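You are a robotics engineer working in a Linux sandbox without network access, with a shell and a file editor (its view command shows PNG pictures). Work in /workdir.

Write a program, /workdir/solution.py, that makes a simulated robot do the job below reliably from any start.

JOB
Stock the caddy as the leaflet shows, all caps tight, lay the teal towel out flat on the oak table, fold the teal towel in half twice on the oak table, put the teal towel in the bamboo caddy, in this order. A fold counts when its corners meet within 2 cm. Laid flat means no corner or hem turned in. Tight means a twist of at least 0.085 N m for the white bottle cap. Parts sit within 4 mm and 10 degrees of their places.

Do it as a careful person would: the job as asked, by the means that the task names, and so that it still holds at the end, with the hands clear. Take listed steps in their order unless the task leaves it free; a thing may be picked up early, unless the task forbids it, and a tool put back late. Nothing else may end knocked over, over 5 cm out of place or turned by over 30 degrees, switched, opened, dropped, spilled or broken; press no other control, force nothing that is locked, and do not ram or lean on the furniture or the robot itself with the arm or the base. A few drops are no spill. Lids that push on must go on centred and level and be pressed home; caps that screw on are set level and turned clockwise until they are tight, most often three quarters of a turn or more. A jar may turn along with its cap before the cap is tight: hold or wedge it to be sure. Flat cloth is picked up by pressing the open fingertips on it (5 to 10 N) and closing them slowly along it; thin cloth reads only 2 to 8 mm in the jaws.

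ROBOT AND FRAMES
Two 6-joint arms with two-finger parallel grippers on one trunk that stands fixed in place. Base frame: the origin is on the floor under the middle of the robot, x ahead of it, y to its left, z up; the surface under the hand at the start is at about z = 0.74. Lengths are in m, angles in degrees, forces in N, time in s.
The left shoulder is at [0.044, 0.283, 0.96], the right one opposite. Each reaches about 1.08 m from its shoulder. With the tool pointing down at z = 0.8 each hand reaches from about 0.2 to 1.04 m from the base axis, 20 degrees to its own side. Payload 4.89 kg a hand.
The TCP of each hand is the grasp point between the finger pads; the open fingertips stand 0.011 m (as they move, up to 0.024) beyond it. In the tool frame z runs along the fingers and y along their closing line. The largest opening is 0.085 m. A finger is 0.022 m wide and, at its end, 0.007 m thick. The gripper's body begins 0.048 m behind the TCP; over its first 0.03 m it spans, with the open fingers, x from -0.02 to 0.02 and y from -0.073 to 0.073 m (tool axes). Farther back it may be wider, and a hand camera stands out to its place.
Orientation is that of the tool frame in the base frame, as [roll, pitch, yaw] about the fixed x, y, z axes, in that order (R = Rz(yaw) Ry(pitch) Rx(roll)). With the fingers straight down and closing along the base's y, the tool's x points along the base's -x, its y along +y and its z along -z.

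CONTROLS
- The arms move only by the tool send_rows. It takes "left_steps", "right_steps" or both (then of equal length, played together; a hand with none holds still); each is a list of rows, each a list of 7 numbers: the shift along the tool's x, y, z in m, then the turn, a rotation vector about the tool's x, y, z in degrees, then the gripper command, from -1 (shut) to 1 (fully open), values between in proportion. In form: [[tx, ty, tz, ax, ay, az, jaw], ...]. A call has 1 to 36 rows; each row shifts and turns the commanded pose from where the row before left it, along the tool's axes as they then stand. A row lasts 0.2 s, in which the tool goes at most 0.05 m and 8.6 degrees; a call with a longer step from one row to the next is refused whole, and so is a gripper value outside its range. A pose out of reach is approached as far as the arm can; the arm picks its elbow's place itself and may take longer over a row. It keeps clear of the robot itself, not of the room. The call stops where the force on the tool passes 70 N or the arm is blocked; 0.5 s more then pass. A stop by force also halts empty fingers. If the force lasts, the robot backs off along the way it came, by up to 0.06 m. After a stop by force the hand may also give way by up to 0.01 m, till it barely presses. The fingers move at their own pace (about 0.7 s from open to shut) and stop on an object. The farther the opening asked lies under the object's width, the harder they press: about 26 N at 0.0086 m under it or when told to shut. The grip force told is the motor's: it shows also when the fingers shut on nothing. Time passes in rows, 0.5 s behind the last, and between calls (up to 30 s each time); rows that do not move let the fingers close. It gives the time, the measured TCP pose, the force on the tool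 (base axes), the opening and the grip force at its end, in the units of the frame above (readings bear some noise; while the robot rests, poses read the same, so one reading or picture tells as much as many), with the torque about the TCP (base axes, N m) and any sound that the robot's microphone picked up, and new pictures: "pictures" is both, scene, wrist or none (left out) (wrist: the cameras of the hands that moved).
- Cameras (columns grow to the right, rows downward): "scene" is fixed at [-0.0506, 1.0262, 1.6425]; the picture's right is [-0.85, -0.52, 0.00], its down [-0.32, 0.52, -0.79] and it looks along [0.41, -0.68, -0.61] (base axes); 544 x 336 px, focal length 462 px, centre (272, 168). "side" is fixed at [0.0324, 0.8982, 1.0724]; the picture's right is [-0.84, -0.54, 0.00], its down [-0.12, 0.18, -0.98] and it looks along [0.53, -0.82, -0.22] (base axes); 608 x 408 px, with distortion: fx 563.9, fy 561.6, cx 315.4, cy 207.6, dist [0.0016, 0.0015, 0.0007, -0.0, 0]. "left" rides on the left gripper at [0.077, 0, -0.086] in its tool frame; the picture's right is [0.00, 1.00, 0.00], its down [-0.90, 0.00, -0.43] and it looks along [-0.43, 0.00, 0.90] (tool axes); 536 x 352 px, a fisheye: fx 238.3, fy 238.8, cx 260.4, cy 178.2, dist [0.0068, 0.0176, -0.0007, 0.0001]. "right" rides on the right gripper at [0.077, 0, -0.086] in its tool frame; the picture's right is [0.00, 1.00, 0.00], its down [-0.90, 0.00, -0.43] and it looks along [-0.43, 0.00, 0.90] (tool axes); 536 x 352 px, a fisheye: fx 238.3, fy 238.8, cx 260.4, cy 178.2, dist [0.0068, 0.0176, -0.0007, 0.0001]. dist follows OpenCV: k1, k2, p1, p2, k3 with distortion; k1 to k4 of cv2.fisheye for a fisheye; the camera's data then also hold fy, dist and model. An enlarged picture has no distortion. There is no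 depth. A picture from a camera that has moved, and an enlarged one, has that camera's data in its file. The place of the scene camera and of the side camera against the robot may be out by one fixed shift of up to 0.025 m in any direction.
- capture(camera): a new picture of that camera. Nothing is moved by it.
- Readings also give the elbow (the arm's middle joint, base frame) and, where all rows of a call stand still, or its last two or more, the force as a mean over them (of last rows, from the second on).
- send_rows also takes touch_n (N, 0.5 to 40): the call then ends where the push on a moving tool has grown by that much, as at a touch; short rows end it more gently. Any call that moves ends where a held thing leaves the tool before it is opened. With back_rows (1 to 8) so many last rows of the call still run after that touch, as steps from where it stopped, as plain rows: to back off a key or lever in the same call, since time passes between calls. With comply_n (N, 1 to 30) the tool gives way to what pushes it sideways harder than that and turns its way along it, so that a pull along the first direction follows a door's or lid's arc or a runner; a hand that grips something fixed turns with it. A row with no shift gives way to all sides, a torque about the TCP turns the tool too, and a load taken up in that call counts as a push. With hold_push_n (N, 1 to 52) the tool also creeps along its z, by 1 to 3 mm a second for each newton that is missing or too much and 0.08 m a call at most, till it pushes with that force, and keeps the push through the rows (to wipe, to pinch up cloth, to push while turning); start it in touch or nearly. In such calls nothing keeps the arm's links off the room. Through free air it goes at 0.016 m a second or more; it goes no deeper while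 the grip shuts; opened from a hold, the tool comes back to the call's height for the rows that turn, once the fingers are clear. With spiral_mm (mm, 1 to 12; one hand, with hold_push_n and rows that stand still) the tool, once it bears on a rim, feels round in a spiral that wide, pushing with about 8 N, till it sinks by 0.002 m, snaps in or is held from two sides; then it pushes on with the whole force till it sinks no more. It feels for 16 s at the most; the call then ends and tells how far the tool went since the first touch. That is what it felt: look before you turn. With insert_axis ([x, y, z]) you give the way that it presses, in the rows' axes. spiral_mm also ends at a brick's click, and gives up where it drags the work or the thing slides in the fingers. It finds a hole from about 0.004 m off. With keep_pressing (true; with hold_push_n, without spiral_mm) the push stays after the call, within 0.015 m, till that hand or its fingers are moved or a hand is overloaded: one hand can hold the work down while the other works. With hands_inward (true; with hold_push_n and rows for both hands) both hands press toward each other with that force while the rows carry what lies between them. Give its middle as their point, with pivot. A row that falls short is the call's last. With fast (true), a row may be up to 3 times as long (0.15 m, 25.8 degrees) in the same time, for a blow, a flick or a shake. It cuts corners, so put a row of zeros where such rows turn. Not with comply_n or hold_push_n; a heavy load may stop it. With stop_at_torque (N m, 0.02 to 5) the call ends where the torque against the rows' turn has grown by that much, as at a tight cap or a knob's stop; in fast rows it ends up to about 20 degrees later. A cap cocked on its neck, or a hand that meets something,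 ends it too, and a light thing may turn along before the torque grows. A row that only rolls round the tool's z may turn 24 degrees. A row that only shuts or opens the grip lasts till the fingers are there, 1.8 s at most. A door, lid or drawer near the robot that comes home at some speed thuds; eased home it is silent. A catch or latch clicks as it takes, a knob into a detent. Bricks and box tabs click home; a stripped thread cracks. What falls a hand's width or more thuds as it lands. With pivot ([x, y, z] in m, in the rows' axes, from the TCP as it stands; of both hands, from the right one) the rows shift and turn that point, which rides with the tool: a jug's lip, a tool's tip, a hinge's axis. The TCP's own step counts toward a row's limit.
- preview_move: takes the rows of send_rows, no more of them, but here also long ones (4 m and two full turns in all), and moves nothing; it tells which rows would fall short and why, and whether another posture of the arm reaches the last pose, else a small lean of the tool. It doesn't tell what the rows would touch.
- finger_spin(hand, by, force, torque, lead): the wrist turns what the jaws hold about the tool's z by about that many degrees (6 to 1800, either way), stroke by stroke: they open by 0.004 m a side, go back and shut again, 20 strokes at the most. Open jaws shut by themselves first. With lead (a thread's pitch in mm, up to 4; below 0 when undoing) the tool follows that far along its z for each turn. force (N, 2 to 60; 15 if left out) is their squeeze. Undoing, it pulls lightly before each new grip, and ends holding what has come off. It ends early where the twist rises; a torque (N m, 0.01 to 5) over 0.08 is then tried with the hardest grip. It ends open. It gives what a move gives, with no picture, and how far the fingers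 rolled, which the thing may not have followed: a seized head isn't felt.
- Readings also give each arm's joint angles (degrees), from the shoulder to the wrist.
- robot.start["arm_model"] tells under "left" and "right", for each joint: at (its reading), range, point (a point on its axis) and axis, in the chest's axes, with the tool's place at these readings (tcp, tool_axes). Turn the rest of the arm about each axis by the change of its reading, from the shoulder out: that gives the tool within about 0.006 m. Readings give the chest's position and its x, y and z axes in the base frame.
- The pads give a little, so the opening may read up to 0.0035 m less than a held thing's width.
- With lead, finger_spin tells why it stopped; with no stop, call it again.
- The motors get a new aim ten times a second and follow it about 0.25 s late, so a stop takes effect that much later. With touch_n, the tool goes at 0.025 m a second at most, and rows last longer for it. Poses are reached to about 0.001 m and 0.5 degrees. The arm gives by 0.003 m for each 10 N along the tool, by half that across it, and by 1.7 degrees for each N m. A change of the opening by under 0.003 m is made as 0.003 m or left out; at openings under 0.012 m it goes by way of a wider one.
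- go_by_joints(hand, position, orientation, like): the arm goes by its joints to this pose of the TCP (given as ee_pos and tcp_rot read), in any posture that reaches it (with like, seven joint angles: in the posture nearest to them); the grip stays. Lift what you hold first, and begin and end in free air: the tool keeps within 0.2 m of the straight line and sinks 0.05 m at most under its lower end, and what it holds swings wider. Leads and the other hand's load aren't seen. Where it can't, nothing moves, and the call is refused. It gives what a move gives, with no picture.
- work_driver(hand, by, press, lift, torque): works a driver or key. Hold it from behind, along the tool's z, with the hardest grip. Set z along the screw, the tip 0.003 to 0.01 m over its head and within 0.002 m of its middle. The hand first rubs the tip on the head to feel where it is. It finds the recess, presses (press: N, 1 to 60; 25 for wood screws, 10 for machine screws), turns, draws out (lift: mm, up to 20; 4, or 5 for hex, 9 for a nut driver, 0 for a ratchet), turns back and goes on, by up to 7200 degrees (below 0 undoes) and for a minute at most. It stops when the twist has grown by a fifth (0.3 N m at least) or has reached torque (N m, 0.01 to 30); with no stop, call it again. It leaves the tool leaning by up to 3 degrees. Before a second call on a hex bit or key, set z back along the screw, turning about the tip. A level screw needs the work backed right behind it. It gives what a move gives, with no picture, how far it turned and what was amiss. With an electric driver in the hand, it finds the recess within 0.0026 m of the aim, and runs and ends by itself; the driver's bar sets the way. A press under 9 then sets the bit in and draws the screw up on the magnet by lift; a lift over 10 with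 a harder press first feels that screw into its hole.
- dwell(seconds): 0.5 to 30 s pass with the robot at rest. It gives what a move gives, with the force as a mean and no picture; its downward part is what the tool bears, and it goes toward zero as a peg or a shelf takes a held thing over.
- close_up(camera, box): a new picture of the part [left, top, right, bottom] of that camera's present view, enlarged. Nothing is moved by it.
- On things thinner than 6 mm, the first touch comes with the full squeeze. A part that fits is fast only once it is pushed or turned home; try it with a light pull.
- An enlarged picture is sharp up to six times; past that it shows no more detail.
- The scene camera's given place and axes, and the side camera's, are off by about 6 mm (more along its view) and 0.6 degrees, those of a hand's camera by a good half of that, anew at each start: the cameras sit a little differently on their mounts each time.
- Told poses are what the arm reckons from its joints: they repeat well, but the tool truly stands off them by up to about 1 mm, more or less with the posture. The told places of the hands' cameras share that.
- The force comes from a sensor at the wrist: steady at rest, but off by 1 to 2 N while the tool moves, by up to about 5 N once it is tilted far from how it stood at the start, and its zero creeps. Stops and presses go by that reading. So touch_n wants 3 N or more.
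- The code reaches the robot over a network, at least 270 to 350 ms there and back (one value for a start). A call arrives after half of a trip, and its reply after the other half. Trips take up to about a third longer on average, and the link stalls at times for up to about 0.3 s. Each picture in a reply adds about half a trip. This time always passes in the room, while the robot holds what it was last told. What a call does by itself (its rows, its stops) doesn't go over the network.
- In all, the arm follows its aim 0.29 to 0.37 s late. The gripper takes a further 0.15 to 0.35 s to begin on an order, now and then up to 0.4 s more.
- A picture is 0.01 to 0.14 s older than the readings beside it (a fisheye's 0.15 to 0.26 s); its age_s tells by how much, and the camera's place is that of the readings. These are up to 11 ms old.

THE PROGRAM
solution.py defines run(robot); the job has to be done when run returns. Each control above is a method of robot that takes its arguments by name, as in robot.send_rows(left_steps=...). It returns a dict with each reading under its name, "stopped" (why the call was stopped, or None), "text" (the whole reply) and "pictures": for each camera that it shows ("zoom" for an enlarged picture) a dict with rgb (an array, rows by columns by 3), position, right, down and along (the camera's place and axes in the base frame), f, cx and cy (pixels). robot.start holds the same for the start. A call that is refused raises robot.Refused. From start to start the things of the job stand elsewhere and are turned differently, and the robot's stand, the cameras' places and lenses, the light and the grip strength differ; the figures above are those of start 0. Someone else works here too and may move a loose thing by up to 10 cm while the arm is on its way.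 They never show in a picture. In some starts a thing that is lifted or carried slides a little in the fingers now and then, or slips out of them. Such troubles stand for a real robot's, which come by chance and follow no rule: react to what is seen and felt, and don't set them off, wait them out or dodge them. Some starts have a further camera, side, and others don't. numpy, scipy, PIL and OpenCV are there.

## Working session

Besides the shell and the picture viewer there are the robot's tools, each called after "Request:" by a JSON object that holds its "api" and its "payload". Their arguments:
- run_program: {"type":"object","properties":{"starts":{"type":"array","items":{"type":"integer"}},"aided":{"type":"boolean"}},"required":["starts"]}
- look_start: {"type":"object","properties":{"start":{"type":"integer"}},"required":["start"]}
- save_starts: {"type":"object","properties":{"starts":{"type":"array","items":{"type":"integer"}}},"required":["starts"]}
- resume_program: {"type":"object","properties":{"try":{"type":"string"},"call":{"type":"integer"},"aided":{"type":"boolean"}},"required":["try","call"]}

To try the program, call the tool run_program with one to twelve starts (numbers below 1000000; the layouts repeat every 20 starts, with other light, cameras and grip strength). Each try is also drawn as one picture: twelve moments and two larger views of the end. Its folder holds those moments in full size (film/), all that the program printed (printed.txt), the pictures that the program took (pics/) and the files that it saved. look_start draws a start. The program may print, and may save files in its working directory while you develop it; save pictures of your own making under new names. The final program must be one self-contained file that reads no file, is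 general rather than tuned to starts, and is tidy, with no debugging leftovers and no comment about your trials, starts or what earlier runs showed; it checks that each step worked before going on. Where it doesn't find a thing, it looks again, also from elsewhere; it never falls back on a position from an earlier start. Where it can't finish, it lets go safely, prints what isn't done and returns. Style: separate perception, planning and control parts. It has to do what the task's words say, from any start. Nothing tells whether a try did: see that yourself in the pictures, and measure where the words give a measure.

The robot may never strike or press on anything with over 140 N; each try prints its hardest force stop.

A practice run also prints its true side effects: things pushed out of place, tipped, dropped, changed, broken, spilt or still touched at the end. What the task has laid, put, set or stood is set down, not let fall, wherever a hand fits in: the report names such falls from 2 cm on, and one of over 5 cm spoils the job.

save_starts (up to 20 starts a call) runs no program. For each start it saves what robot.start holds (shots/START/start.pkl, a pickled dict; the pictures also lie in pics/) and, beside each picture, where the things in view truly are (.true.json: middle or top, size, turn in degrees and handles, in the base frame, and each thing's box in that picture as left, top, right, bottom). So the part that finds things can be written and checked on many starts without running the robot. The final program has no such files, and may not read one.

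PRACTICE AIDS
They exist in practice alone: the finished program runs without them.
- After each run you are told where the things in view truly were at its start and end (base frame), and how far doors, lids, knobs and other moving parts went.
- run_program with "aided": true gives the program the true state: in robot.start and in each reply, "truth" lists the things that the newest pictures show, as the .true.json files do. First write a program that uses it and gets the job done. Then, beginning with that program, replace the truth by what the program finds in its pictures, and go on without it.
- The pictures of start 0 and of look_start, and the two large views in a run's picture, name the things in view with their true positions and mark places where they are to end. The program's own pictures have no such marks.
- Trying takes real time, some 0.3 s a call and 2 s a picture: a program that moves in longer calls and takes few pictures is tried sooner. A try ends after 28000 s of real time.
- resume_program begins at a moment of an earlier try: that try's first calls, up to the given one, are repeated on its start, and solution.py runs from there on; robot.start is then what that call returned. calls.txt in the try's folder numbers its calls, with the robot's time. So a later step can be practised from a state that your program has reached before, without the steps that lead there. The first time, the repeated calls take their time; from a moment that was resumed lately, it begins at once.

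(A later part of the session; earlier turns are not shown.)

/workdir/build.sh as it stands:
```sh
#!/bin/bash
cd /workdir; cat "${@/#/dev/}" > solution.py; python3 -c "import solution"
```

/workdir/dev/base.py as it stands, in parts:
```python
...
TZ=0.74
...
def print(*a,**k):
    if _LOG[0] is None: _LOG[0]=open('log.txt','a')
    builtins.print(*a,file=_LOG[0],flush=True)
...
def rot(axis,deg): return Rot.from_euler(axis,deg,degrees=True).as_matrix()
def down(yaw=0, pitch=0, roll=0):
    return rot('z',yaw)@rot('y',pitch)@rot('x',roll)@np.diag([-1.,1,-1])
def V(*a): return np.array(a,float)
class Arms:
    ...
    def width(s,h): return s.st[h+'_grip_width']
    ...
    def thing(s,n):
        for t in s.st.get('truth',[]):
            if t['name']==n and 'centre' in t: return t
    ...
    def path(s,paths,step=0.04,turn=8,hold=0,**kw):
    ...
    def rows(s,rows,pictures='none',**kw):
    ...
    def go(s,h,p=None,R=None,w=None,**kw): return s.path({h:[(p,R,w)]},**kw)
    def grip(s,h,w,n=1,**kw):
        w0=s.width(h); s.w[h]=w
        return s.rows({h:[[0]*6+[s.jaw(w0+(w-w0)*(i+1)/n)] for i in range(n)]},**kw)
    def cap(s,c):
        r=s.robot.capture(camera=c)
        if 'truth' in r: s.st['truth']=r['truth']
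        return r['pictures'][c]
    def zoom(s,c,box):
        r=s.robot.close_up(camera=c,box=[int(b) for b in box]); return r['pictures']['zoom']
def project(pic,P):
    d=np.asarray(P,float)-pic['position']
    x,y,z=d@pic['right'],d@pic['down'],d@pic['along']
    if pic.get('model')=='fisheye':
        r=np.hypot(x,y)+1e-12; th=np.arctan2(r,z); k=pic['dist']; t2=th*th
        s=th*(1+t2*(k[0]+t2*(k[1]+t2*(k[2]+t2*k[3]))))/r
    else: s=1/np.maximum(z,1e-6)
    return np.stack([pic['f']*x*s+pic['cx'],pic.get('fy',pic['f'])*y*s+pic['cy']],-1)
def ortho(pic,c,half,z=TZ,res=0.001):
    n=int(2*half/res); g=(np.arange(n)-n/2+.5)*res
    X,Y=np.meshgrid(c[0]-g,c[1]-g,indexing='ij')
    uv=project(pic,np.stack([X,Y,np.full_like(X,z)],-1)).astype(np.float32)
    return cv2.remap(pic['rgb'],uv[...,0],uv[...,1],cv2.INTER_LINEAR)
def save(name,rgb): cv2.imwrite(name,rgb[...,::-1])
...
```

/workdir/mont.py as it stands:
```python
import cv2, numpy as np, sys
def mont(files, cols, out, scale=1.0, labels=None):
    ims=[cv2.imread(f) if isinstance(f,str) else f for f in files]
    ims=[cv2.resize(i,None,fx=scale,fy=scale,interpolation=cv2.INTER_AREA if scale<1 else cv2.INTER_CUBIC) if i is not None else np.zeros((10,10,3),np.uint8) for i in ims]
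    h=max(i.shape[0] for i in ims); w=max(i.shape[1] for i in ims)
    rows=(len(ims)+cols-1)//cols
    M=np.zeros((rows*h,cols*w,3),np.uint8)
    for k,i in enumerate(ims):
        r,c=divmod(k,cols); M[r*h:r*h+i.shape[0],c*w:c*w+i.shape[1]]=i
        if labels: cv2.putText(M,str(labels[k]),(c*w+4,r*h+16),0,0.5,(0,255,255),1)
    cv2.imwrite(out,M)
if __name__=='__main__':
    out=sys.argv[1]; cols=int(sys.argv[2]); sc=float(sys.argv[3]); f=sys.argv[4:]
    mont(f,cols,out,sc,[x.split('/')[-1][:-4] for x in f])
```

```bash
cd /workdir && ls start0/pics shots/0 shots/0/pics runs && cat shots/0/pics/000_left.true.json | head -c 5000; cat tr.py
```

```text
runs:
002_start0
003_start0
004_start0
004_start14
004_start4
005_start14
006_start0
006_start1
006_start10
006_start14
006_start2
006_start4
007_start14
008_start14
009_start14

shots/0:
pics
start.pkl

shots/0/pics:
000_left.json
000_left.png
000_left.true.json
000_right.json
000_right.png
000_right.true.json
000_scene.json
000_scene.png
000_scene.true.json
000_side.json
000_side.png
000_side.true.json

start0/pics:
000_left.json
000_left.png
000_right.json
000_right.png
000_scene.json
000_scene.png
000_side.json
000_side.png
{"time_s": 0.0, "things": [{"name": "micellar water bottle", "centre": [0.655, 0.315, 0.791], "size": [0.042, 0.042, 0.102], "yaw": -21.0, "tilt": 0, "foot_top_z": [0.74, 0.842], "box": [291, 182, 322, 228]}, {"name": "cotton pad jar", "centre": [0.704, 0.429, 0.773], "size": [0.056, 0.056, 0.066], "yaw": -92.0, "tilt": 0, "foot_top_z": [0.74, 0.806], "box": [339, 200, 377, 233]}, {"name": "face brush", "centre": [0.652, 0.24, 0.787], "size": [0.026, 0.026, 0.094], "yaw": -131.0, "tilt": 0, "foot_top_z": [0.74, 0.834], "box": [255, 186, 272, 223]}, {"name": "white bottle cap", "centre": [0.651,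 0.1, 0.749], "size": [0.025, 0.025, 0.018], "yaw": -39.0, "tilt": 0, "foot_top_z": [0.74, 0.758], "box": [182, 184, 198, 200]}, {"name": "bamboo jar lid", "centre": [0.537, 0.36, 0.747], "size": [0.058, 0.058, 0.014], "yaw": -105.0, "tilt": 0, "foot_top_z": [0.74, 0.754], "box": [315, 115, 349, 151]}, {"name": "brush cover", "centre": [0.341, 0.321, 0.753], "size": [0.028, 0.027, 0.027], "yaw": -180.0, "tilt": 0, "foot_top_z": [0.74, 0.767], "box": [305, 4, 328, 26]}, {"name": "teal towel", "centre": [0.502, -0.344, 0.758], "corners": [[0.393, -0.291, 0.746], [0.441, -0.49, 0.743], [0.593, -0.339, 0.743], [0.457, -0.224, 0.752]], "top_z": 0.798, "own_corners": [[0.534, -0.282, 0.743], [0.533, -0.4, 0.743], [0.441, -0.49, 0.743], [0.466, -0.247, 0.743]], "lies_open": 0.4, "box": [-14, 72, 56, 170]}, {"name": "oak table", "top": [0.588, 0.03, 0.74], "size": [1.81, 0.68], "yaw": -90.0}, {"name": "bamboo caddy", "top": [0.388, 0.175, 0.75], "size": [0.194, 0.194], "yaw": -90.0}, {"name": "bamboo caddy", "centre": [0.428, 0.175, 0.756], "size": [0.21, 0.29, 0.032], "yaw": -90.0, "tilt": 0, "foot_top_z": [0.74, 0.772], "box": [128, -25, 300, 159]}, {"name": "leaflet", "centre": [0.807, 0.152, 0.873], "size": [0.42, 0.193, 0.265], "yaw": -89.0, "tilt": 0, "foot_top_z": [0.74, 1.005], "box": [77, 209, 351, 373]}, {"name": "purple colour pan", "centre": [0.473, 0.545, 0.745], "size": [0.036, 0.036, 0.011], "yaw": -90.0, "tilt": 0, "foot_top_z": [0.74, 0.751], "box": [414, 95, 434, 117]}, {"name": "dust cover", "centre": [0.553, 0.545, 0.745], "size": [0.037, 0.037, 0.01], "yaw": -90.0, "tilt": 0, "foot_top_z": [0.74, 0.75], "box": [407, 135, 424, 155]}]}import json,glob,pickle
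for i in range(20):
    T={}
    for f in glob.glob(f'shots/{i}/pics/*.true.json'):
        for t in json.load(open(f))['things']:
            T[t['name']+('_top' if 'top' in t else '')]=t
    s=pickle.load(open(f'shots/{i}/start.pkl','rb'))
    print('---',i,list(s['pictures']),s['left_ee_pos'],s['right_ee_pos'],s['chest position'])
    for k,t in T.items():
        if k in('teal towel',): print('  ',k,t['centre'],t['own_corners'],t['top_z'],t['lies_open'])
        elif k in ('purple colour pan','dust cover') : pass
        else: print('  ',k,t.get('centre',t.get('top')),t.get('size'),t.get('yaw'))
```

View /workdir/start0/pics/000_left.png

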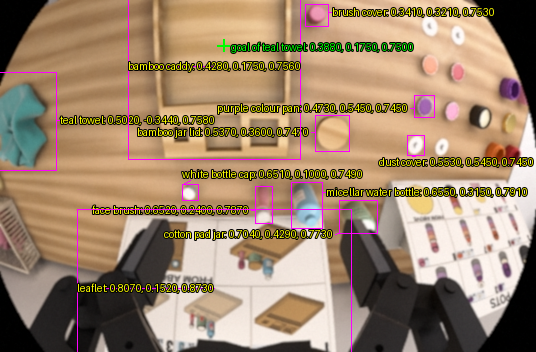

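View /workdir/start0/pics/000_scene.png

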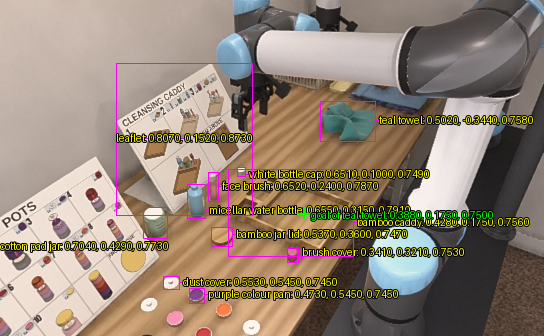

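```bash
cd /workdir && cat > tr2.py <<'E'
import json,glob,pickle,numpy as np
def truth(i):
    T={}
    for f in glob.glob(f'shots/{i}/pics/*.true.json'):
        for t in json.load(open(f))['things']:
            T[t['name']+('_top' if 'top' in t else '')]=t
    return T
if __name__=='__main__':
  for i in range(20):
    T=truth(i); s=pickle.load(open(f'shots/{i}/start.pkl','rb'))
    g=lambda n:('%.2f,%.2f'%tuple(T[n].get('centre',T[n].get('top'))[:2])) if n in T else '----'
    print(i,'tab',g('oak table_top'),'cad',g('bamboo caddy'),T['bamboo caddy']['yaw'],'| bot',g('micellar water bottle'),'jar',g('cotton pad jar'),'bru',g('face brush'),'cap',g('white bottle cap'),'lid',g('bamboo jar lid'),'cov',g('brush cover'),'| leaf',g('leaflet'),T.get('leaflet',{}).get('yaw'),'tow',g('teal towel'))
E
python3 tr2.py; python3 - <<'E'
import pickle
for i in range(20):
    s=pickle.load(open(f'/workdir/shots/{i}/start.pkl','rb'))
    print(i,s['left_ee_pos'],s['left_tcp_rot'],s['right_ee_pos'],s['chest position'], s['pictures']['left']['f'], s['pictures']['left']['rgb'].shape)
print(s.keys()); print({k:v for k,v in s['pictures']['left'].items() if k!='rgb'})
print(s['arm_model']['left'])
E
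```

```text
0 tab 0.59,0.03 cad 0.43,0.17 -90.0 | bot 0.66,0.32 jar 0.70,0.43 bru 0.65,0.24 cap 0.65,0.10 lid 0.54,0.36 cov 0.34,0.32 | leaf 0.81,0.15 -89.0 tow 0.50,-0.34
1 tab 0.59,-0.02 cad 0.41,0.11 -86.0 | bot 0.67,0.39 jar 0.51,0.34 bru 0.60,0.13 cap 0.45,0.27 lid 0.63,0.01 cov 0.59,0.26 | leaf 0.81,0.08 -90.0 tow 0.59,-0.41
2 tab 0.64,0.03 cad 0.48,0.17 -90.0 | bot 0.42,0.35 jar 0.38,0.44 bru 0.72,0.35 cap 0.47,0.43 lid 0.61,0.45 cov 0.67,0.22 | leaf 0.86,0.18 -90.0 tow 0.61,-0.43
3 tab 0.69,0.08 cad 0.53,0.23 -90.0 | bot 0.47,0.45 jar 0.62,0.43 bru 0.73,0.29 cap 0.55,0.44 lid 0.72,0.42 cov 0.73,0.14 | leaf ---- None tow 0.63,-0.34
0 [0.5094, 0.2338, 1.0586] [179.9, 0.0, 180.0] [0.5479, -0.2382, 1.0467] [-0.0, -0.0, 0.9601] 238.3 (352, 536, 3)
1 [0.6659, 0.2704, 1.089] [-180.0, 0.0, -180.0] [0.6939, -0.3676, 0.9844] [-0.0, -0.0001, 0.9599] 238.3 (352, 536, 3)
2 [0.5401, 0.2979, 1.0409] [-180.0, -0.1, 179.9] [0.6311, -0.2036, 1.0361] [-0.0002, 0.0001, 0.9602] 238.3 (352, 536, 3)
3 [0.5231, 0.3501, 1.0845] [-180.0, 0.0, -180.0] [0.5426, -0.1401, 1.0914] [-0.0001, -0.0001, 0.9599] 238.3 (352, 536, 3)
4 [0.6901, 0.3675, 1.0418] [180.0, 0.0, -180.0] [0.5107, -0.2317, 1.061] [-0.0, -0.0, 0.9599] 238.3 (352, 536, 3)
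5 [0.6617, 0.2787, 1.0069] [-180.0, 0.0, -180.0] [0.6367, -0.3021, 1.0624] [-0.0, -0.0001, 0.96] 238.3 (352, 536, 3)
6 [0.6105, 0.3698, 1.0382] [-180.0, 0.1, -179.9] [0.6456, -0.2824, 1.0115] [-0.0, 0.0001, 0.9602] 238.3 (352, 536, 3)
7 [0.6662, 0.2598, 1.0243] [-180.0, -0.1, -179.9] [0.6113, -0.322, 1.092] [0.0001, -0.0001, 0.9599] 238.3 (352, 536, 3)
8 [0.5162, 0.2189, 1.0752] [-180.0, 0.1, -180.0] [0.7173, -0.3478, 1.0218] [-0.0, -0.0, 0.9601] 238.3 (352, 536, 3)
9 [0.5617, 0.4233, 1.0561] [179.9, 0.0, -180.0] [0.5596, -0.028, 0.9997] [-0.0002, 0.0, 0.9598] 238.3 (352, 536, 3)
10 [0.6538, 0.2996, 1.0095] [-180.0, 0.0, 180.0] [0.6084, -0.3264, 0.9995] [0.0001, -0.0001, 0.9599] 238.3 (352, 536, 3)
11 [0.6268, 0.2733, 1.0536] [180.0, 0.0, 180.0] [0.6905, -0.3151, 1.061] [-0.0, 0.0, 0.9599] 238.3 (352, 536, 3)
12 [0.5537, 0.5187, 1.0593] [-180.0, 0.0, 180.0] [0.5489, -0.1131, 0.9892] [0.0001, -0.0001, 0.9602] 238.3 (352, 536, 3)
13 [0.6409, 0.4065, 1.0322] [-180.0, 0.0, -180.0] [0.546, -0.1256, 1.041] [0.0, -0.0001, 0.9598] 238.3 (352, 536, 3)
14 [0.5878, 0.1806, 1.0423] [-179.9, 0.0, -180.0] [0.7162, -0.3241, 1.0037] [-0.0, -0.0001, 0.96] 238.3 (352, 536, 3)
15 [0.5228, 0.2023, 1.0595] [-180.0, 0.0, 180.0] [0.6253, -0.2809, 1.0226] [0.0, 0.0002, 0.96] 238.3 (352, 536, 3)
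16 [0.5982, 0.2625, 1.0341] [-179.9, -0.1, -180.0] [0.5822, -0.2267, 1.066] [0.0001, -0.0, 0.96] 238.3 (352, 536, 3)
17 [0.5404, 0.149, 1.0937] [180.0, 0.0, -179.9] [0.5369, -0.2528, 0.9976] [-0.0002, -0.0001, 0.9598] 238.3 (352, 536, 3)
18 [0.6556, 0.4164, 1.0609] [-180.0, 0.0, -179.9] [0.5886, -0.2318, 1.0144] [-0.0, 0.0, 0.9602] 238.3 (352, 536, 3)
19 [0.634, 0.2763, 1.0724] [180.0, 0.0, 180.0] [0.6252, -0.2743, 1.062] [0.0, -0.0, 0.9599] 238.3 (352, 536, 3)
dict_keys(['stopped', 'text', 't', 'left_ee_pos', 'left_tcp_rot', 'left_ft_force', 'left_wrist_torque', 'left_grip_width', 'left_gripper_force', 'left_joint angles', 'left_elbow', 'right_ee_pos', 'right_tcp_rot', 'right_ft_force', 'right_wrist_torque', 'right_grip_width', 'right_gripper_force', 'right_joint angles', 'right_elbow', 'chest position', 'chest axes', 'pictures', 'arm_model'])
{'position': array([0.5588, 0.2774, 1.1588]), 'right': array([-5.0e-04,  1.0e+00, -1.7e-03]), 'down': array([0.9018, 0.0011, 0.4322]), 'along': array([ 0.4322, -0.0013, -0.9018]), 'f': 238.3, 'cx': 260.4, 'cy': 178.2, 'fy': 238.8, 'dist': array([ 0.0068,  0.0176, -0.0007,  0.0001]), 'model': 'fisheye', 'age_s': 0.253}
{'at': [0.96, 12.09, 0.0, 86.87, 98.98, 89.99, 0.98], 'range': [[-170.0, 170.0], [-95.0, 112.0], [0.0, 0.0], [2.0, 164.0], [-66.0, 273.0], [-170.0, 170.0], [-175.0, 175.0]], 'point': [[0.06, 0.42, 0.0], [0.0577, 0.282, 0.0], [0.0577, 0.282, 0.0], [0.1489, 0.4115, 0.4156], [0.536, 0.405, 0.3545], [0.5339, 0.278, 0.3545], [0.6339, 0.2763, 0.2546]], 'axis': [[0.0, 0.0, -1.0], [0.0168, 0.9999, 0.0], [0.0, 0.0, 0.0], [0.0168, 0.9999, 0.0], [-0.0168, -0.9999, 0.0], [0.9999, -0.0168, 0.0004], [-0.0004, 0.0003, 1.0]], 'slides': [False, False, False, False, False, False, False], 'tcp': [0.634, 0.2763, 0.1125], 'tool_axes': [[-1.0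, -0.0002, -0.0004], [-0.0002, 1.0, -0.0003], [0.0004, -0.0003, -1.0]]}Traceback (most recent call last):
  File "/workdir/tr2.py", line 12, in <module>
    print(i,'tab',g('oak table_top'),'cad',g('bamboo caddy'),T['bamboo caddy']['yaw'],'| bot',g('micellar water bottle'),'jar',g('cotton pad jar'),'bru',g('face brush'),'cap',g('white bottle cap'),'lid',g('bamboo jar lid'),'cov',g('brush cover'),'| leaf',g('leaflet'),T.get('leaflet',{}).get('yaw'),'tow',g('teal towel'))
                                                             ~^^^^^^^^^^^^^^^^
KeyError: 'bamboo caddy'
```

```bash
cd /workdir && sed -i "s/T\['bamboo caddy'\]\['yaw'\]/T.get('bamboo caddy',T.get('bamboo caddy_top',{})).get('yaw')/" tr2.py && python3 tr2.py | tail -16
```

```text
4 tab 0.64,-0.02 cad ---- -6.0 | bot 0.49,0.39 jar 0.50,0.27 bru 0.57,0.28 cap 0.37,0.28 lid 0.59,0.38 cov 0.67,0.13 | leaf 0.84,0.08 -86.0 tow 0.57,-0.40
5 tab 0.64,-0.02 cad 0.48,0.12 -90.0 | bot 0.38,0.39 jar 0.51,0.42 bru 0.61,0.33 cap 0.50,0.32 lid 0.66,-0.05 cov 0.68,0.15 | leaf 0.87,0.14 -88.0 tow 0.60,-0.45
6 tab 0.59,0.03 cad 0.43,0.17 -90.0 | bot 0.61,0.35 jar 0.46,0.36 bru 0.62,0.26 cap 0.58,0.43 lid 0.34,0.45 cov 0.62,0.16 | leaf 0.78,0.09 -93.0 tow 0.56,-0.40
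7 tab 0.59,-0.02 cad 0.43,0.12 -90.0 | bot 0.41,0.30 jar 0.52,0.34 bru 0.49,-0.06 cap 0.63,0.26 lid 0.31,0.31 cov 0.48,0.41 | leaf 0.78,0.20 -95.0 tow 0.58,-0.43
8 tab 0.64,-0.02 cad 0.48,0.12 -90.0 | bot 0.63,0.34 jar 0.72,0.22 bru 0.57,0.35 cap 0.67,0.09 lid 0.49,0.37 cov 0.41,0.28 | leaf 0.87,0.12 -90.0 tow 0.56,-0.44
9 tab 0.59,0.13 cad 0.43,0.28 -90.0 | bot 0.33,0.54 jar 0.56,0.07 bru 0.49,0.45 cap 0.41,0.52 lid 0.53,0.55 cov 0.61,0.33 | leaf 0.82,0.35 -90.0 tow 0.53,-0.33
10 tab 0.74,-0.02 cad 0.58,0.12 -90.0 | bot 0.48,0.39 jar 0.71,-0.07 bru 0.79,0.24 cap 0.63,0.26 lid 0.55,0.32 cov 0.77,0.18 | leaf ---- None tow 0.67,-0.47
11 tab 0.69,-0.02 cad 0.53,0.12 -90.0 | bot 0.47,0.37 jar 0.37,0.32 bru 0.76,0.23 cap 0.56,0.29 lid 0.72,0.29 cov 0.75,-0.00 | leaf 0.92,0.10 -90.0 tow 0.63,-0.41
12 tab 0.54,0.13 cad ---- -90.0 | bot 0.43,0.52 jar 0.29,0.49 bru 0.35,0.49 cap 0.60,0.47 lid 0.60,0.28 cov 0.51,0.45 | leaf 0.77,0.25 -87.0 tow 0.49,-0.30
13 tab 0.64,0.08 cad 0.48,0.23 -90.0 | bot 0.38,0.41 jar 0.52,0.45 bru 0.66,0.21 cap 0.71,0.35 lid 0.69,0.42 cov 0.73,0.28 | leaf 0.86,0.27 -91.0 tow 0.60,-0.37
14 tab 0.54,-0.02 cad 0.42,0.05 16.0 | bot 0.38,0.35 jar 0.28,0.27 bru 0.61,0.21 cap 0.29,0.40 lid 0.51,0.29 cov 0.61,0.08 | leaf 0.77,0.12 -90.0 tow 0.47,-0.38
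15 tab 0.59,0.03 cad 0.43,0.17 -90.0 | bot 0.34,0.35 jar 0.59,0.43 bru 0.66,0.23 cap 0.47,0.40 lid 0.65,0.32 cov 0.58,0.33 | leaf 0.81,0.18 -92.0 tow 0.55,-0.41
16 tab 0.59,-0.02 cad 0.43,0.12 -90.0 | bot 0.36,0.39 jar 0.57,0.37 bru 0.55,0.28 cap 0.44,0.28 lid 0.63,0.15 cov 0.47,0.34 | leaf 0.81,0.06 -92.0 tow 0.57,-0.45
17 tab 0.54,-0.02 cad 0.43,0.05 8.0 | bot 0.26,0.28 jar 0.36,0.33 bru 0.62,0.02 cap 0.61,0.22 lid 0.61,0.36 cov 0.61,0.09 | leaf 0.77,0.12 -90.0 tow 0.46,-0.46
18 tab 0.64,0.08 cad 0.48,0.23 -90.0 | bot 0.41,0.38 jar 0.54,0.51 bru 0.66,0.06 cap 0.33,0.43 lid 0.53,0.40 cov 0.66,0.37 | leaf 0.86,0.23 -90.0 tow 0.63,-0.33
19 tab 0.59,0.08 cad 0.49,0.14 10.0 | bot 0.30,0.34 jar 0.60,0.36 bru 0.66,0.21 cap 0.35,0.41 lid 0.47,0.36 cov 0.66,0.27 | leaf 0.82,0.22 -90.0 tow 0.55,-0.38
```

```bash
cd /workdir && cat > dev/exp.py <<'E'
def run(robot):
    A=Arms(robot)
    c=V(0.428,0.175)
    A.go('left',V(0.50,0.175,0.93),down(0),0.085)
    p=A.cap('left')
    A.zoom('left',(160,60,360,200))
    uv=project(p,V(0.53,0.175,0.76)); A.zoom('left',(uv[0]-90,uv[1]-50,uv[0]+90,uv[1]+50))
    A.go('left',V(0.50,0.175,0.88),down(90),0.085); A.cap('left')
    A.go('left',V(0.50,0.175,0.88),down(-90),0.085); A.cap('left')
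    A.go('left',V(0.55,0.175,0.86),down(0),0.085); A.cap('left')
    A.go('left',V(0.55,0.33,0.95),down(0),0.085); p=A.cap('left')
    for n in ('micellar water bottle','cotton pad jar','face brush','white bottle cap','bamboo jar lid','brush cover'):
        t=A.thing(n)
        if t is None: continue
        uv=project(p,V(*t['centre']))
        try: A.zoom('left',(uv[0]-45,uv[1]-45,uv[0]+45,uv[1]+45))
        except Exception as e: print(e)
    pickle.dump(A.st['truth'],open('truth.pkl','wb'))
E
./build.sh base.py exp.py
```

```text
(no output)
```

Request:
{"api": "run_program", "payload": {"starts": [0], "aided": true}}

```text
start 0: the program ran to its end; ended at 21 s after 18 calls; force stops 0; side effects: none; picture: runs/010_start0/film.png
truly, at the start (base frame, m): micellar water bottle middle [0.655, 0.315, 0.791], turned -21.0 degrees; cotton pad jar middle [0.704, 0.429, 0.773], turned -92.0 degrees; face brush middle [0.652, 0.24, 0.787], turned -131.0 degrees; white bottle cap middle [0.651, 0.1, 0.749], turned -39.0 degrees; bamboo jar lid middle [0.537, 0.36, 0.747], turned -105.0 degrees; brush cover middle [0.341, 0.321, 0.753], turned -180.0 degrees; teal towel middle [0.502, -0.344, 0.758], its own corners [[0.534, -0.282, 0.743], [0.533, -0.4, 0.743], [0.441, -0.49, 0.743], [0.466, -0.247, 0.743]], 40% lying open; oak table top [0.588, 0.03, 0.74], turned -90.0 degrees; bamboo caddy top [0.388, 0.175, 0.75], turned -90.0 degrees; bamboo caddy middle [0.428, 0.175, 0.756], turned -90.0 degrees; leaflet middle [0.807, 0.152, 0.873], turned -89.0 degrees; purple colour pan middle [0.473, 0.545, 0.745], turned -90.0 degrees; dust cover middle [0.553, 0.545, 0.745], turned -90.0 degrees
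truly, at the end (base frame, m): micellar water bottle middle [0.655, 0.315, 0.791], turned -21.0 degrees; cotton pad jar middle [0.704, 0.429, 0.773], turned -92.0 degrees; face brush middle [0.652, 0.24, 0.787], turned -131.0 degrees; white bottle cap middle [0.651, 0.1, 0.749], turned -39.0 degrees; bamboo jar lid middle [0.537, 0.36, 0.747], turned -105.0 degrees; brush cover middle [0.341, 0.321, 0.753], turned -180.0 degrees; teal towel middle [0.502, -0.344, 0.758], its own corners [[0.534, -0.282, 0.743], [0.533, -0.4, 0.743], [0.441, -0.49, 0.743], [0.466, -0.247, 0.743]], 40% lying open; oak table top [0.588, 0.03, 0.74], turned -90.0 degrees; bamboo caddy top [0.388, 0.175, 0.75], turned -90.0 degrees; bamboo caddy middle [0.428, 0.175, 0.756], turned -90.0 degrees; dust cover middle [0.553, 0.545, 0.745], turned -90.0 degrees; purple colour pan middle [0.473, 0.545, 0.745], turned -90.0 degrees; leaflet middle [0.807, 0.152, 0.873], turned -89.0 degrees; orange colour pan middle [0.393, 0.545, 0.745], turned -90.0 degrees; dust cover middle [0.553, 0.62, 0.745], turned -90.0 degrees; pink colour pan middle [0.473, 0.62, 0.745], turned -90.0 degrees
```

```bash
cd /workdir && ls runs/010_start0/pics/*.png && python3 mont.py v/a.png 3 1.0 $(ls runs/010_start0/pics/*.png | grep -v /000_ | head -6) && python3 mont.py v/b.png 4 0.8 $(ls runs/010_start0/pics/*.png | grep -v /000_ | tail -7)
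```

```text
runs/010_start0/pics/000_left.png
runs/010_start0/pics/000_right.png
runs/010_start0/pics/000_scene.png
runs/010_start0/pics/000_side.png
runs/010_start0/pics/002_left.png
runs/010_start0/pics/003_zoom.png
runs/010_start0/pics/004_zoom.png
runs/010_start0/pics/007_left.png
runs/010_start0/pics/010_left.png
runs/010_start0/pics/012_left.png
runs/010_start0/pics/015_left.png
runs/010_start0/pics/016_zoom.png
runs/010_start0/pics/017_zoom.png
runs/010_start0/pics/018_zoom.png
runs/010_start0/pics/019_zoom.png
runs/010_start0/pics/020_zoom.png
```

View /workdir/v/a.png

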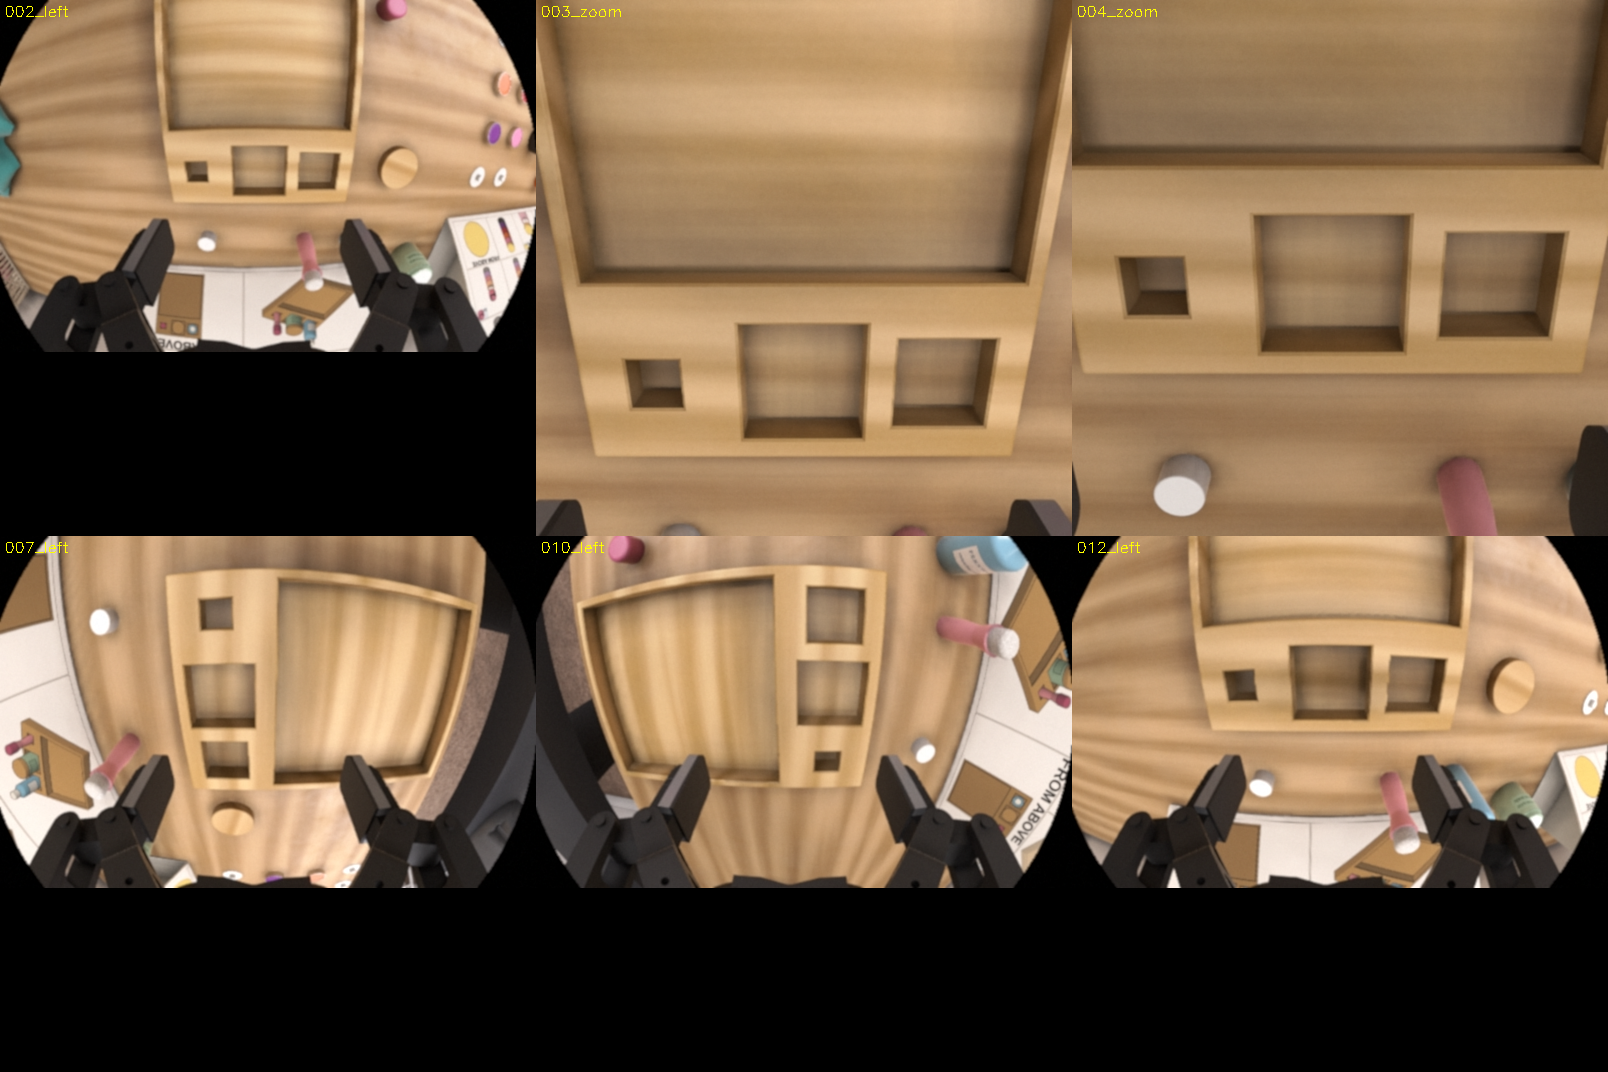

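View /workdir/v/b.png

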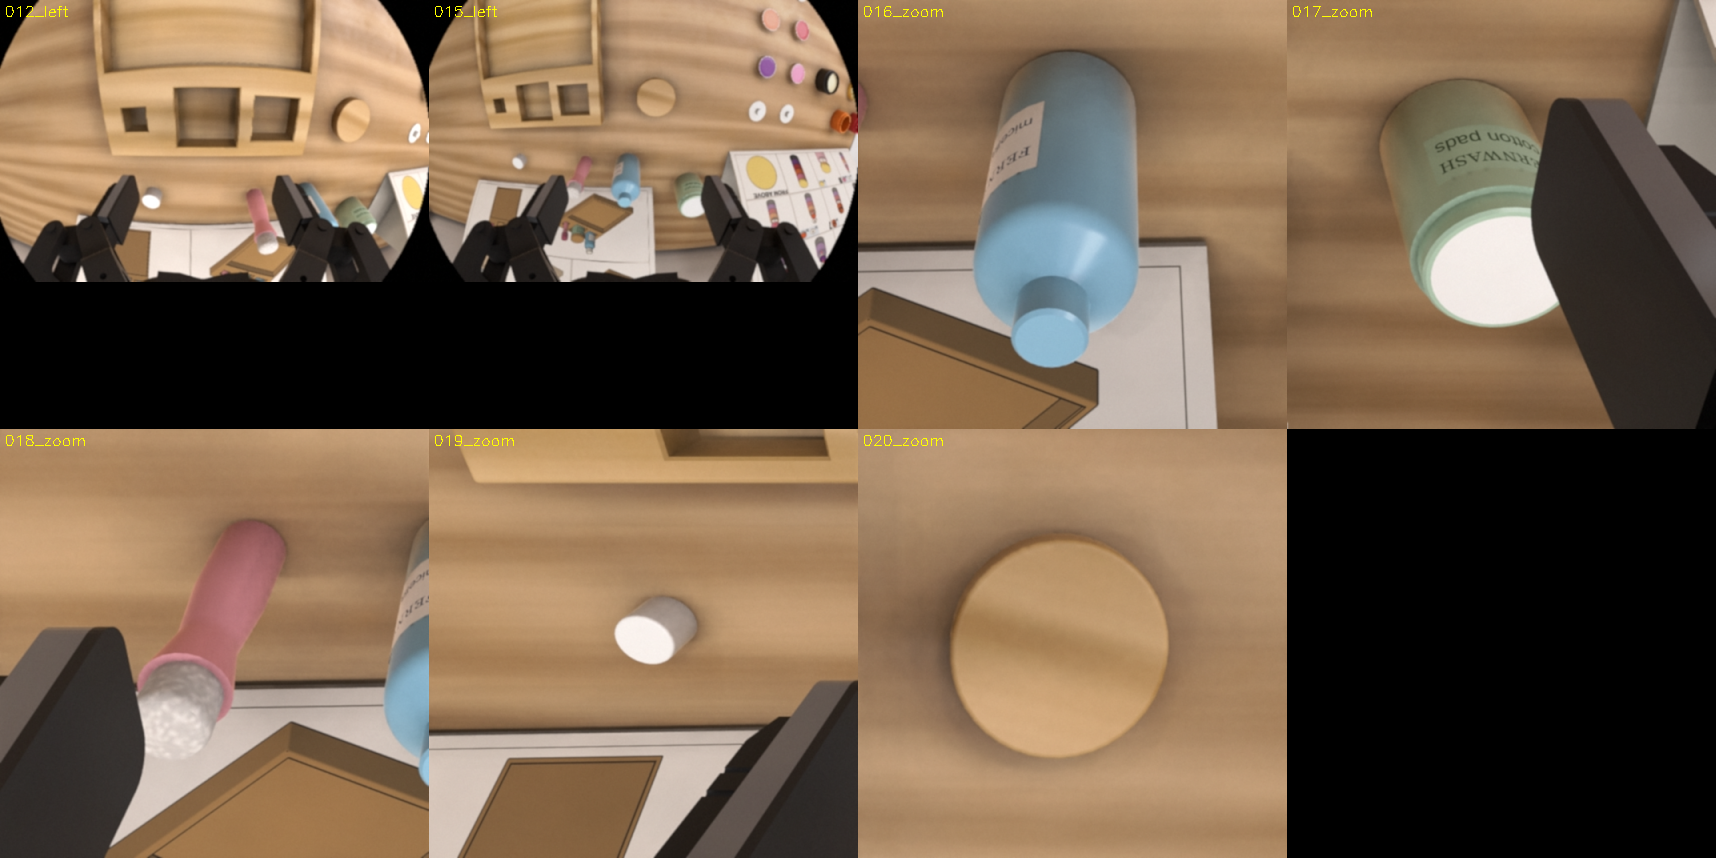

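```bash
cd /workdir && cat > lib.py <<'E'
import json,cv2,numpy as np,glob
def load(f):
    f=f[:-4] if f.endswith('.png') else f
    d=json.load(open(f+'.json')); d={k:(np.array(v) if isinstance(v,list) else v) for k,v in d.items()}
    d['rgb']=cv2.imread(f+'.png')[...,::-1].copy(); return d
E
cat runs/010_start0/pics/004_zoom.json; echo; cat runs/010_start0/pics/002_left.json; ls runs/010_start0/pics | head -40
```

```text
{"position": [0.4225, 0.1728, 1.0164], "right": [0.0027, 1.0, 0.0006], "down": [0.9025, -0.0027, 0.4308], "along": [0.4308, -0.0007, -0.9025], "f": 660.8, "cx": 262.6, "cy": 305.0, "age_s": 0.167}
{"position": [0.4224, 0.1727, 1.0163], "right": [0.0028, 1.0, 0.0009], "down": [0.9026, -0.0029, 0.4305], "along": [0.4305, -0.0004, -0.9026], "f": 238.3, "cx": 260.4, "cy": 178.2, "fy": 238.8, "dist": [0.0068, 0.0176, -0.0007, 0.0001], "model": "fisheye", "age_s": 0.16}000_left.json
000_left.png
000_right.json
000_right.png
000_scene.json
000_scene.png
000_side.json
000_side.png
002_left.json
002_left.png
003_zoom.json
003_zoom.png
004_zoom.json
004_zoom.png
007_left.json
007_left.png
010_left.json
010_left.png
012_left.json
012_left.png
015_left.json
015_left.png
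016_zoom.json
016_zoom.png
017_zoom.json
017_zoom.png
018_zoom.json
018_zoom.png
019_zoom.json
019_zoom.png
020_zoom.json
020_zoom.png
```

```bash
cd /workdir && python3 - <<'E'
import sys; sys.path.insert(0,'dev')
from lib import *; from base import *
import builtins; print=builtins.print
p=load('runs/010_start0/pics/003_zoom'); 
o=ortho(p,(0.50,0.175),0.125,0.772,0.0002)
o=o[200:950]
for k in range(-12,13):
    x=int(625-k*0.01/0.0002); cv2.line(o,(x,0),(x,12),(255,0,0),1); cv2.putText(o,'%d'%(k*10),(x-10,25),0,0.35,(0,0,0),1)
    y=int(625-200-k*0.01/0.0002); cv2.line(o,(0,y),(12,y),(255,0,0),1); cv2.putText(o,'%d'%(500+k*10-428),(14,y+4),0,0.35,(0,0,0),1)
save('v/a.png',o)
E
```

```text
(no output)
```

View /workdir/v/a.png

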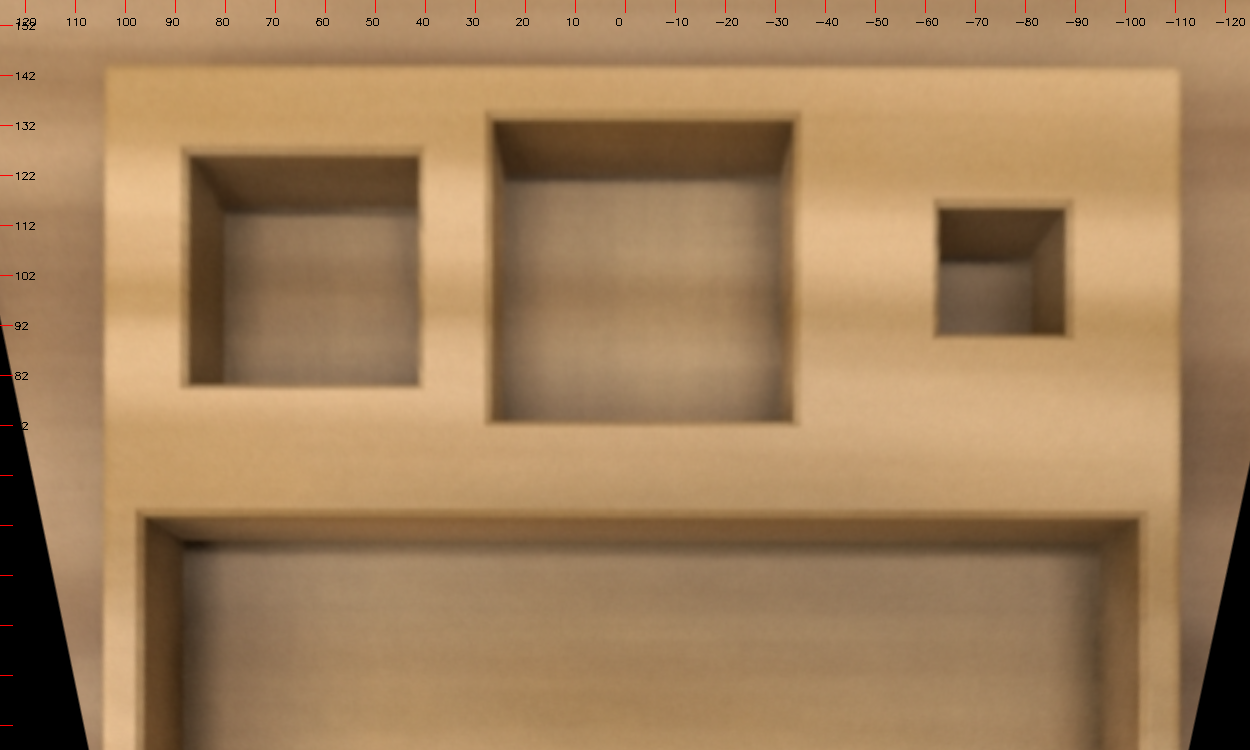

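```bash
cd /workdir
cat > dev/exp.py <<'E'
N=dict(bottle='micellar water bottle',jar='cotton pad jar',brush='face brush',cap='white bottle cap',lid='bamboo jar lid',cover='brush cover')
def run(robot):
    A=Arms(robot); h='left'; K={}
    def upd():
        for t in A.st.get('truth',[]):
            if 'centre' in t: K[t['name']]=t
    def show(*ns):
        A.cap(h); upd()
        for n in ns: t=K[N[n]]; print('   ',n,t['centre'],t['tilt'],t['yaw'],t['foot_top_z'],[ (k,v) for k,v in t.items() if k not in('name','centre','tilt','yaw','foot_top_z','size','box')])
    upd()
    c=K['bamboo caddy']; cy=c['yaw']+90; u=rot('z',cy)[:2,0]; v=rot('z',cy)[:2,1]; c=V(*c['centre'][:2])
    P=dict(bottle=c+.105*u+.066*v,jar=c+.105*u,brush=c+.105*u-.07*v)
    def pick(n,z,w):
        p=V(*K[N[n]]['centre'][:2])
        A.go(h,V(*p,0.93),down(0),w); show(n)
        A.go(h,V(*p,z),step=0.03); A.cap(h)
        A.grip(h,0); show(n)
        A.go(h,V(*p,0.93)); show(n)
    for n,z,w in (('brush',0.80,0.05),('jar',0.795,0.08),('bottle',0.808,0.07)):
        pick(n,z,w)
        A.go(h,V(*P[n],0.93),down(cy+90)); A.go(h,V(*P[n],z+0.04)); show(n)
        A.go(h,V(*P[n],z),touch_n=5); show(n)
        A.grip(h,A.width(h)+0.015); A.go(h,V(*P[n],0.93)); show(n)
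    for n,b,z,w,top in (('cover','brush',0.77,0.05,0.844),('lid','jar',0.7625,0.08,0.816),('cap','bottle',0.7665,0.05,0.852)):
        pick(n,z,w); p=V(*K[N[b]]['centre'][:2]); z0=z-TZ+top
        A.go(h,V(*p,0.93),down(cy+90)); A.go(h,V(*p,z0+0.01)); show(n,b)
        A.go(h,V(*p,z0-0.03),touch_n=4); show(n,b)
        if n!='cap':
            for f in (8,15,25):
                A.rows({h:[[0]*6+[-1]]*5},hold_push_n=f); show(n,b)
        else:
            for k in range(2):
                A.rows({h:[[0]*5+[12,-1]]*8},hold_push_n=10,stop_at_torque=0.12); print(A.st['left_wrist_torque'],A.st['left_joint angles']); show(n,b)
            return
        A.grip(h,A.width(h)+0.015); A.go(h,V(*p,0.93)); show(n,b)
E
./build.sh base.py exp.py
```

```text
(no output)
```

Request:
{"api": "run_program", "payload": {"starts": [0], "aided": true}}

```text
start 0: the program ran to its end; ended at 150 s after 109 calls; force stops 0; side effects: spa cap is still touched; picture: runs/011_start0/film.png
truly, at the start (base frame, m): micellar water bottle middle [0.655, 0.315, 0.791], turned -21.0 degrees; cotton pad jar middle [0.704, 0.429, 0.773], turned -92.0 degrees; face brush middle [0.652, 0.24, 0.787], turned -131.0 degrees; white bottle cap middle [0.651, 0.1, 0.749], turned -39.0 degrees; bamboo jar lid middle [0.537, 0.36, 0.747], turned -105.0 degrees; brush cover middle [0.341, 0.321, 0.753], turned -180.0 degrees; teal towel middle [0.502, -0.344, 0.758], its own corners [[0.534, -0.282, 0.743], [0.533, -0.4, 0.743], [0.441, -0.49, 0.743], [0.466, -0.247, 0.743]], 40% lying open; oak table top [0.588, 0.03, 0.74], turned -90.0 degrees; bamboo caddy top [0.388, 0.175, 0.75], turned -90.0 degrees; bamboo caddy middle [0.428, 0.175, 0.756], turned -90.0 degrees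; leaflet middle [0.807, 0.152, 0.873], turned -89.0 degrees; purple colour pan middle [0.473, 0.545, 0.745], turned -90.0 degrees; dust cover middle [0.553, 0.545, 0.745], turned -90.0 degrees
truly, at the end (base frame, m): micellar water bottle middle [0.535, 0.24, 0.801], turned 50.0 degrees; cotton pad jar middle [0.535, 0.174, 0.783], turned -2.0 degrees; face brush middle [0.534, 0.104, 0.797], turned -44.0 degrees; white bottle cap middle [0.535, 0.24, 0.852], turned -140.0 degrees; bamboo jar lid middle [0.535, 0.174, 0.815], turned -15.0 degrees; brush cover middle [0.534, 0.104, 0.839], turned -91.0 degrees; teal towel middle [0.502, -0.344, 0.758], its own corners [[0.534, -0.282, 0.743], [0.533, -0.4, 0.743], [0.441, -0.49, 0.743], [0.466, -0.247, 0.743]], 40% lying open; oak table top [0.588, 0.03, 0.74], turned -90.0 degrees; bamboo caddy top [0.388, 0.175, 0.75], turned -90.0 degrees; bamboo caddy middle [0.428, 0.175, 0.756], turned -90.0 degrees; leaflet middle [0.807, 0.152, 0.873], turned -89.0 degrees; dust cover middle [0.553, 0.545, 0.745], turned -90.0 degrees; purple colour pan middle [0.473, 0.545, 0.745], turned -90.0 degrees; orange colour pan middle [0.393, 0.545, 0.745], turned -90.0 degrees; dust cover middle [0.318, 0.545, 0.745], turned -90.0 degrees; dust cover middle [0.553, 0.62, 0.745], turned -90.0 degrees
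```

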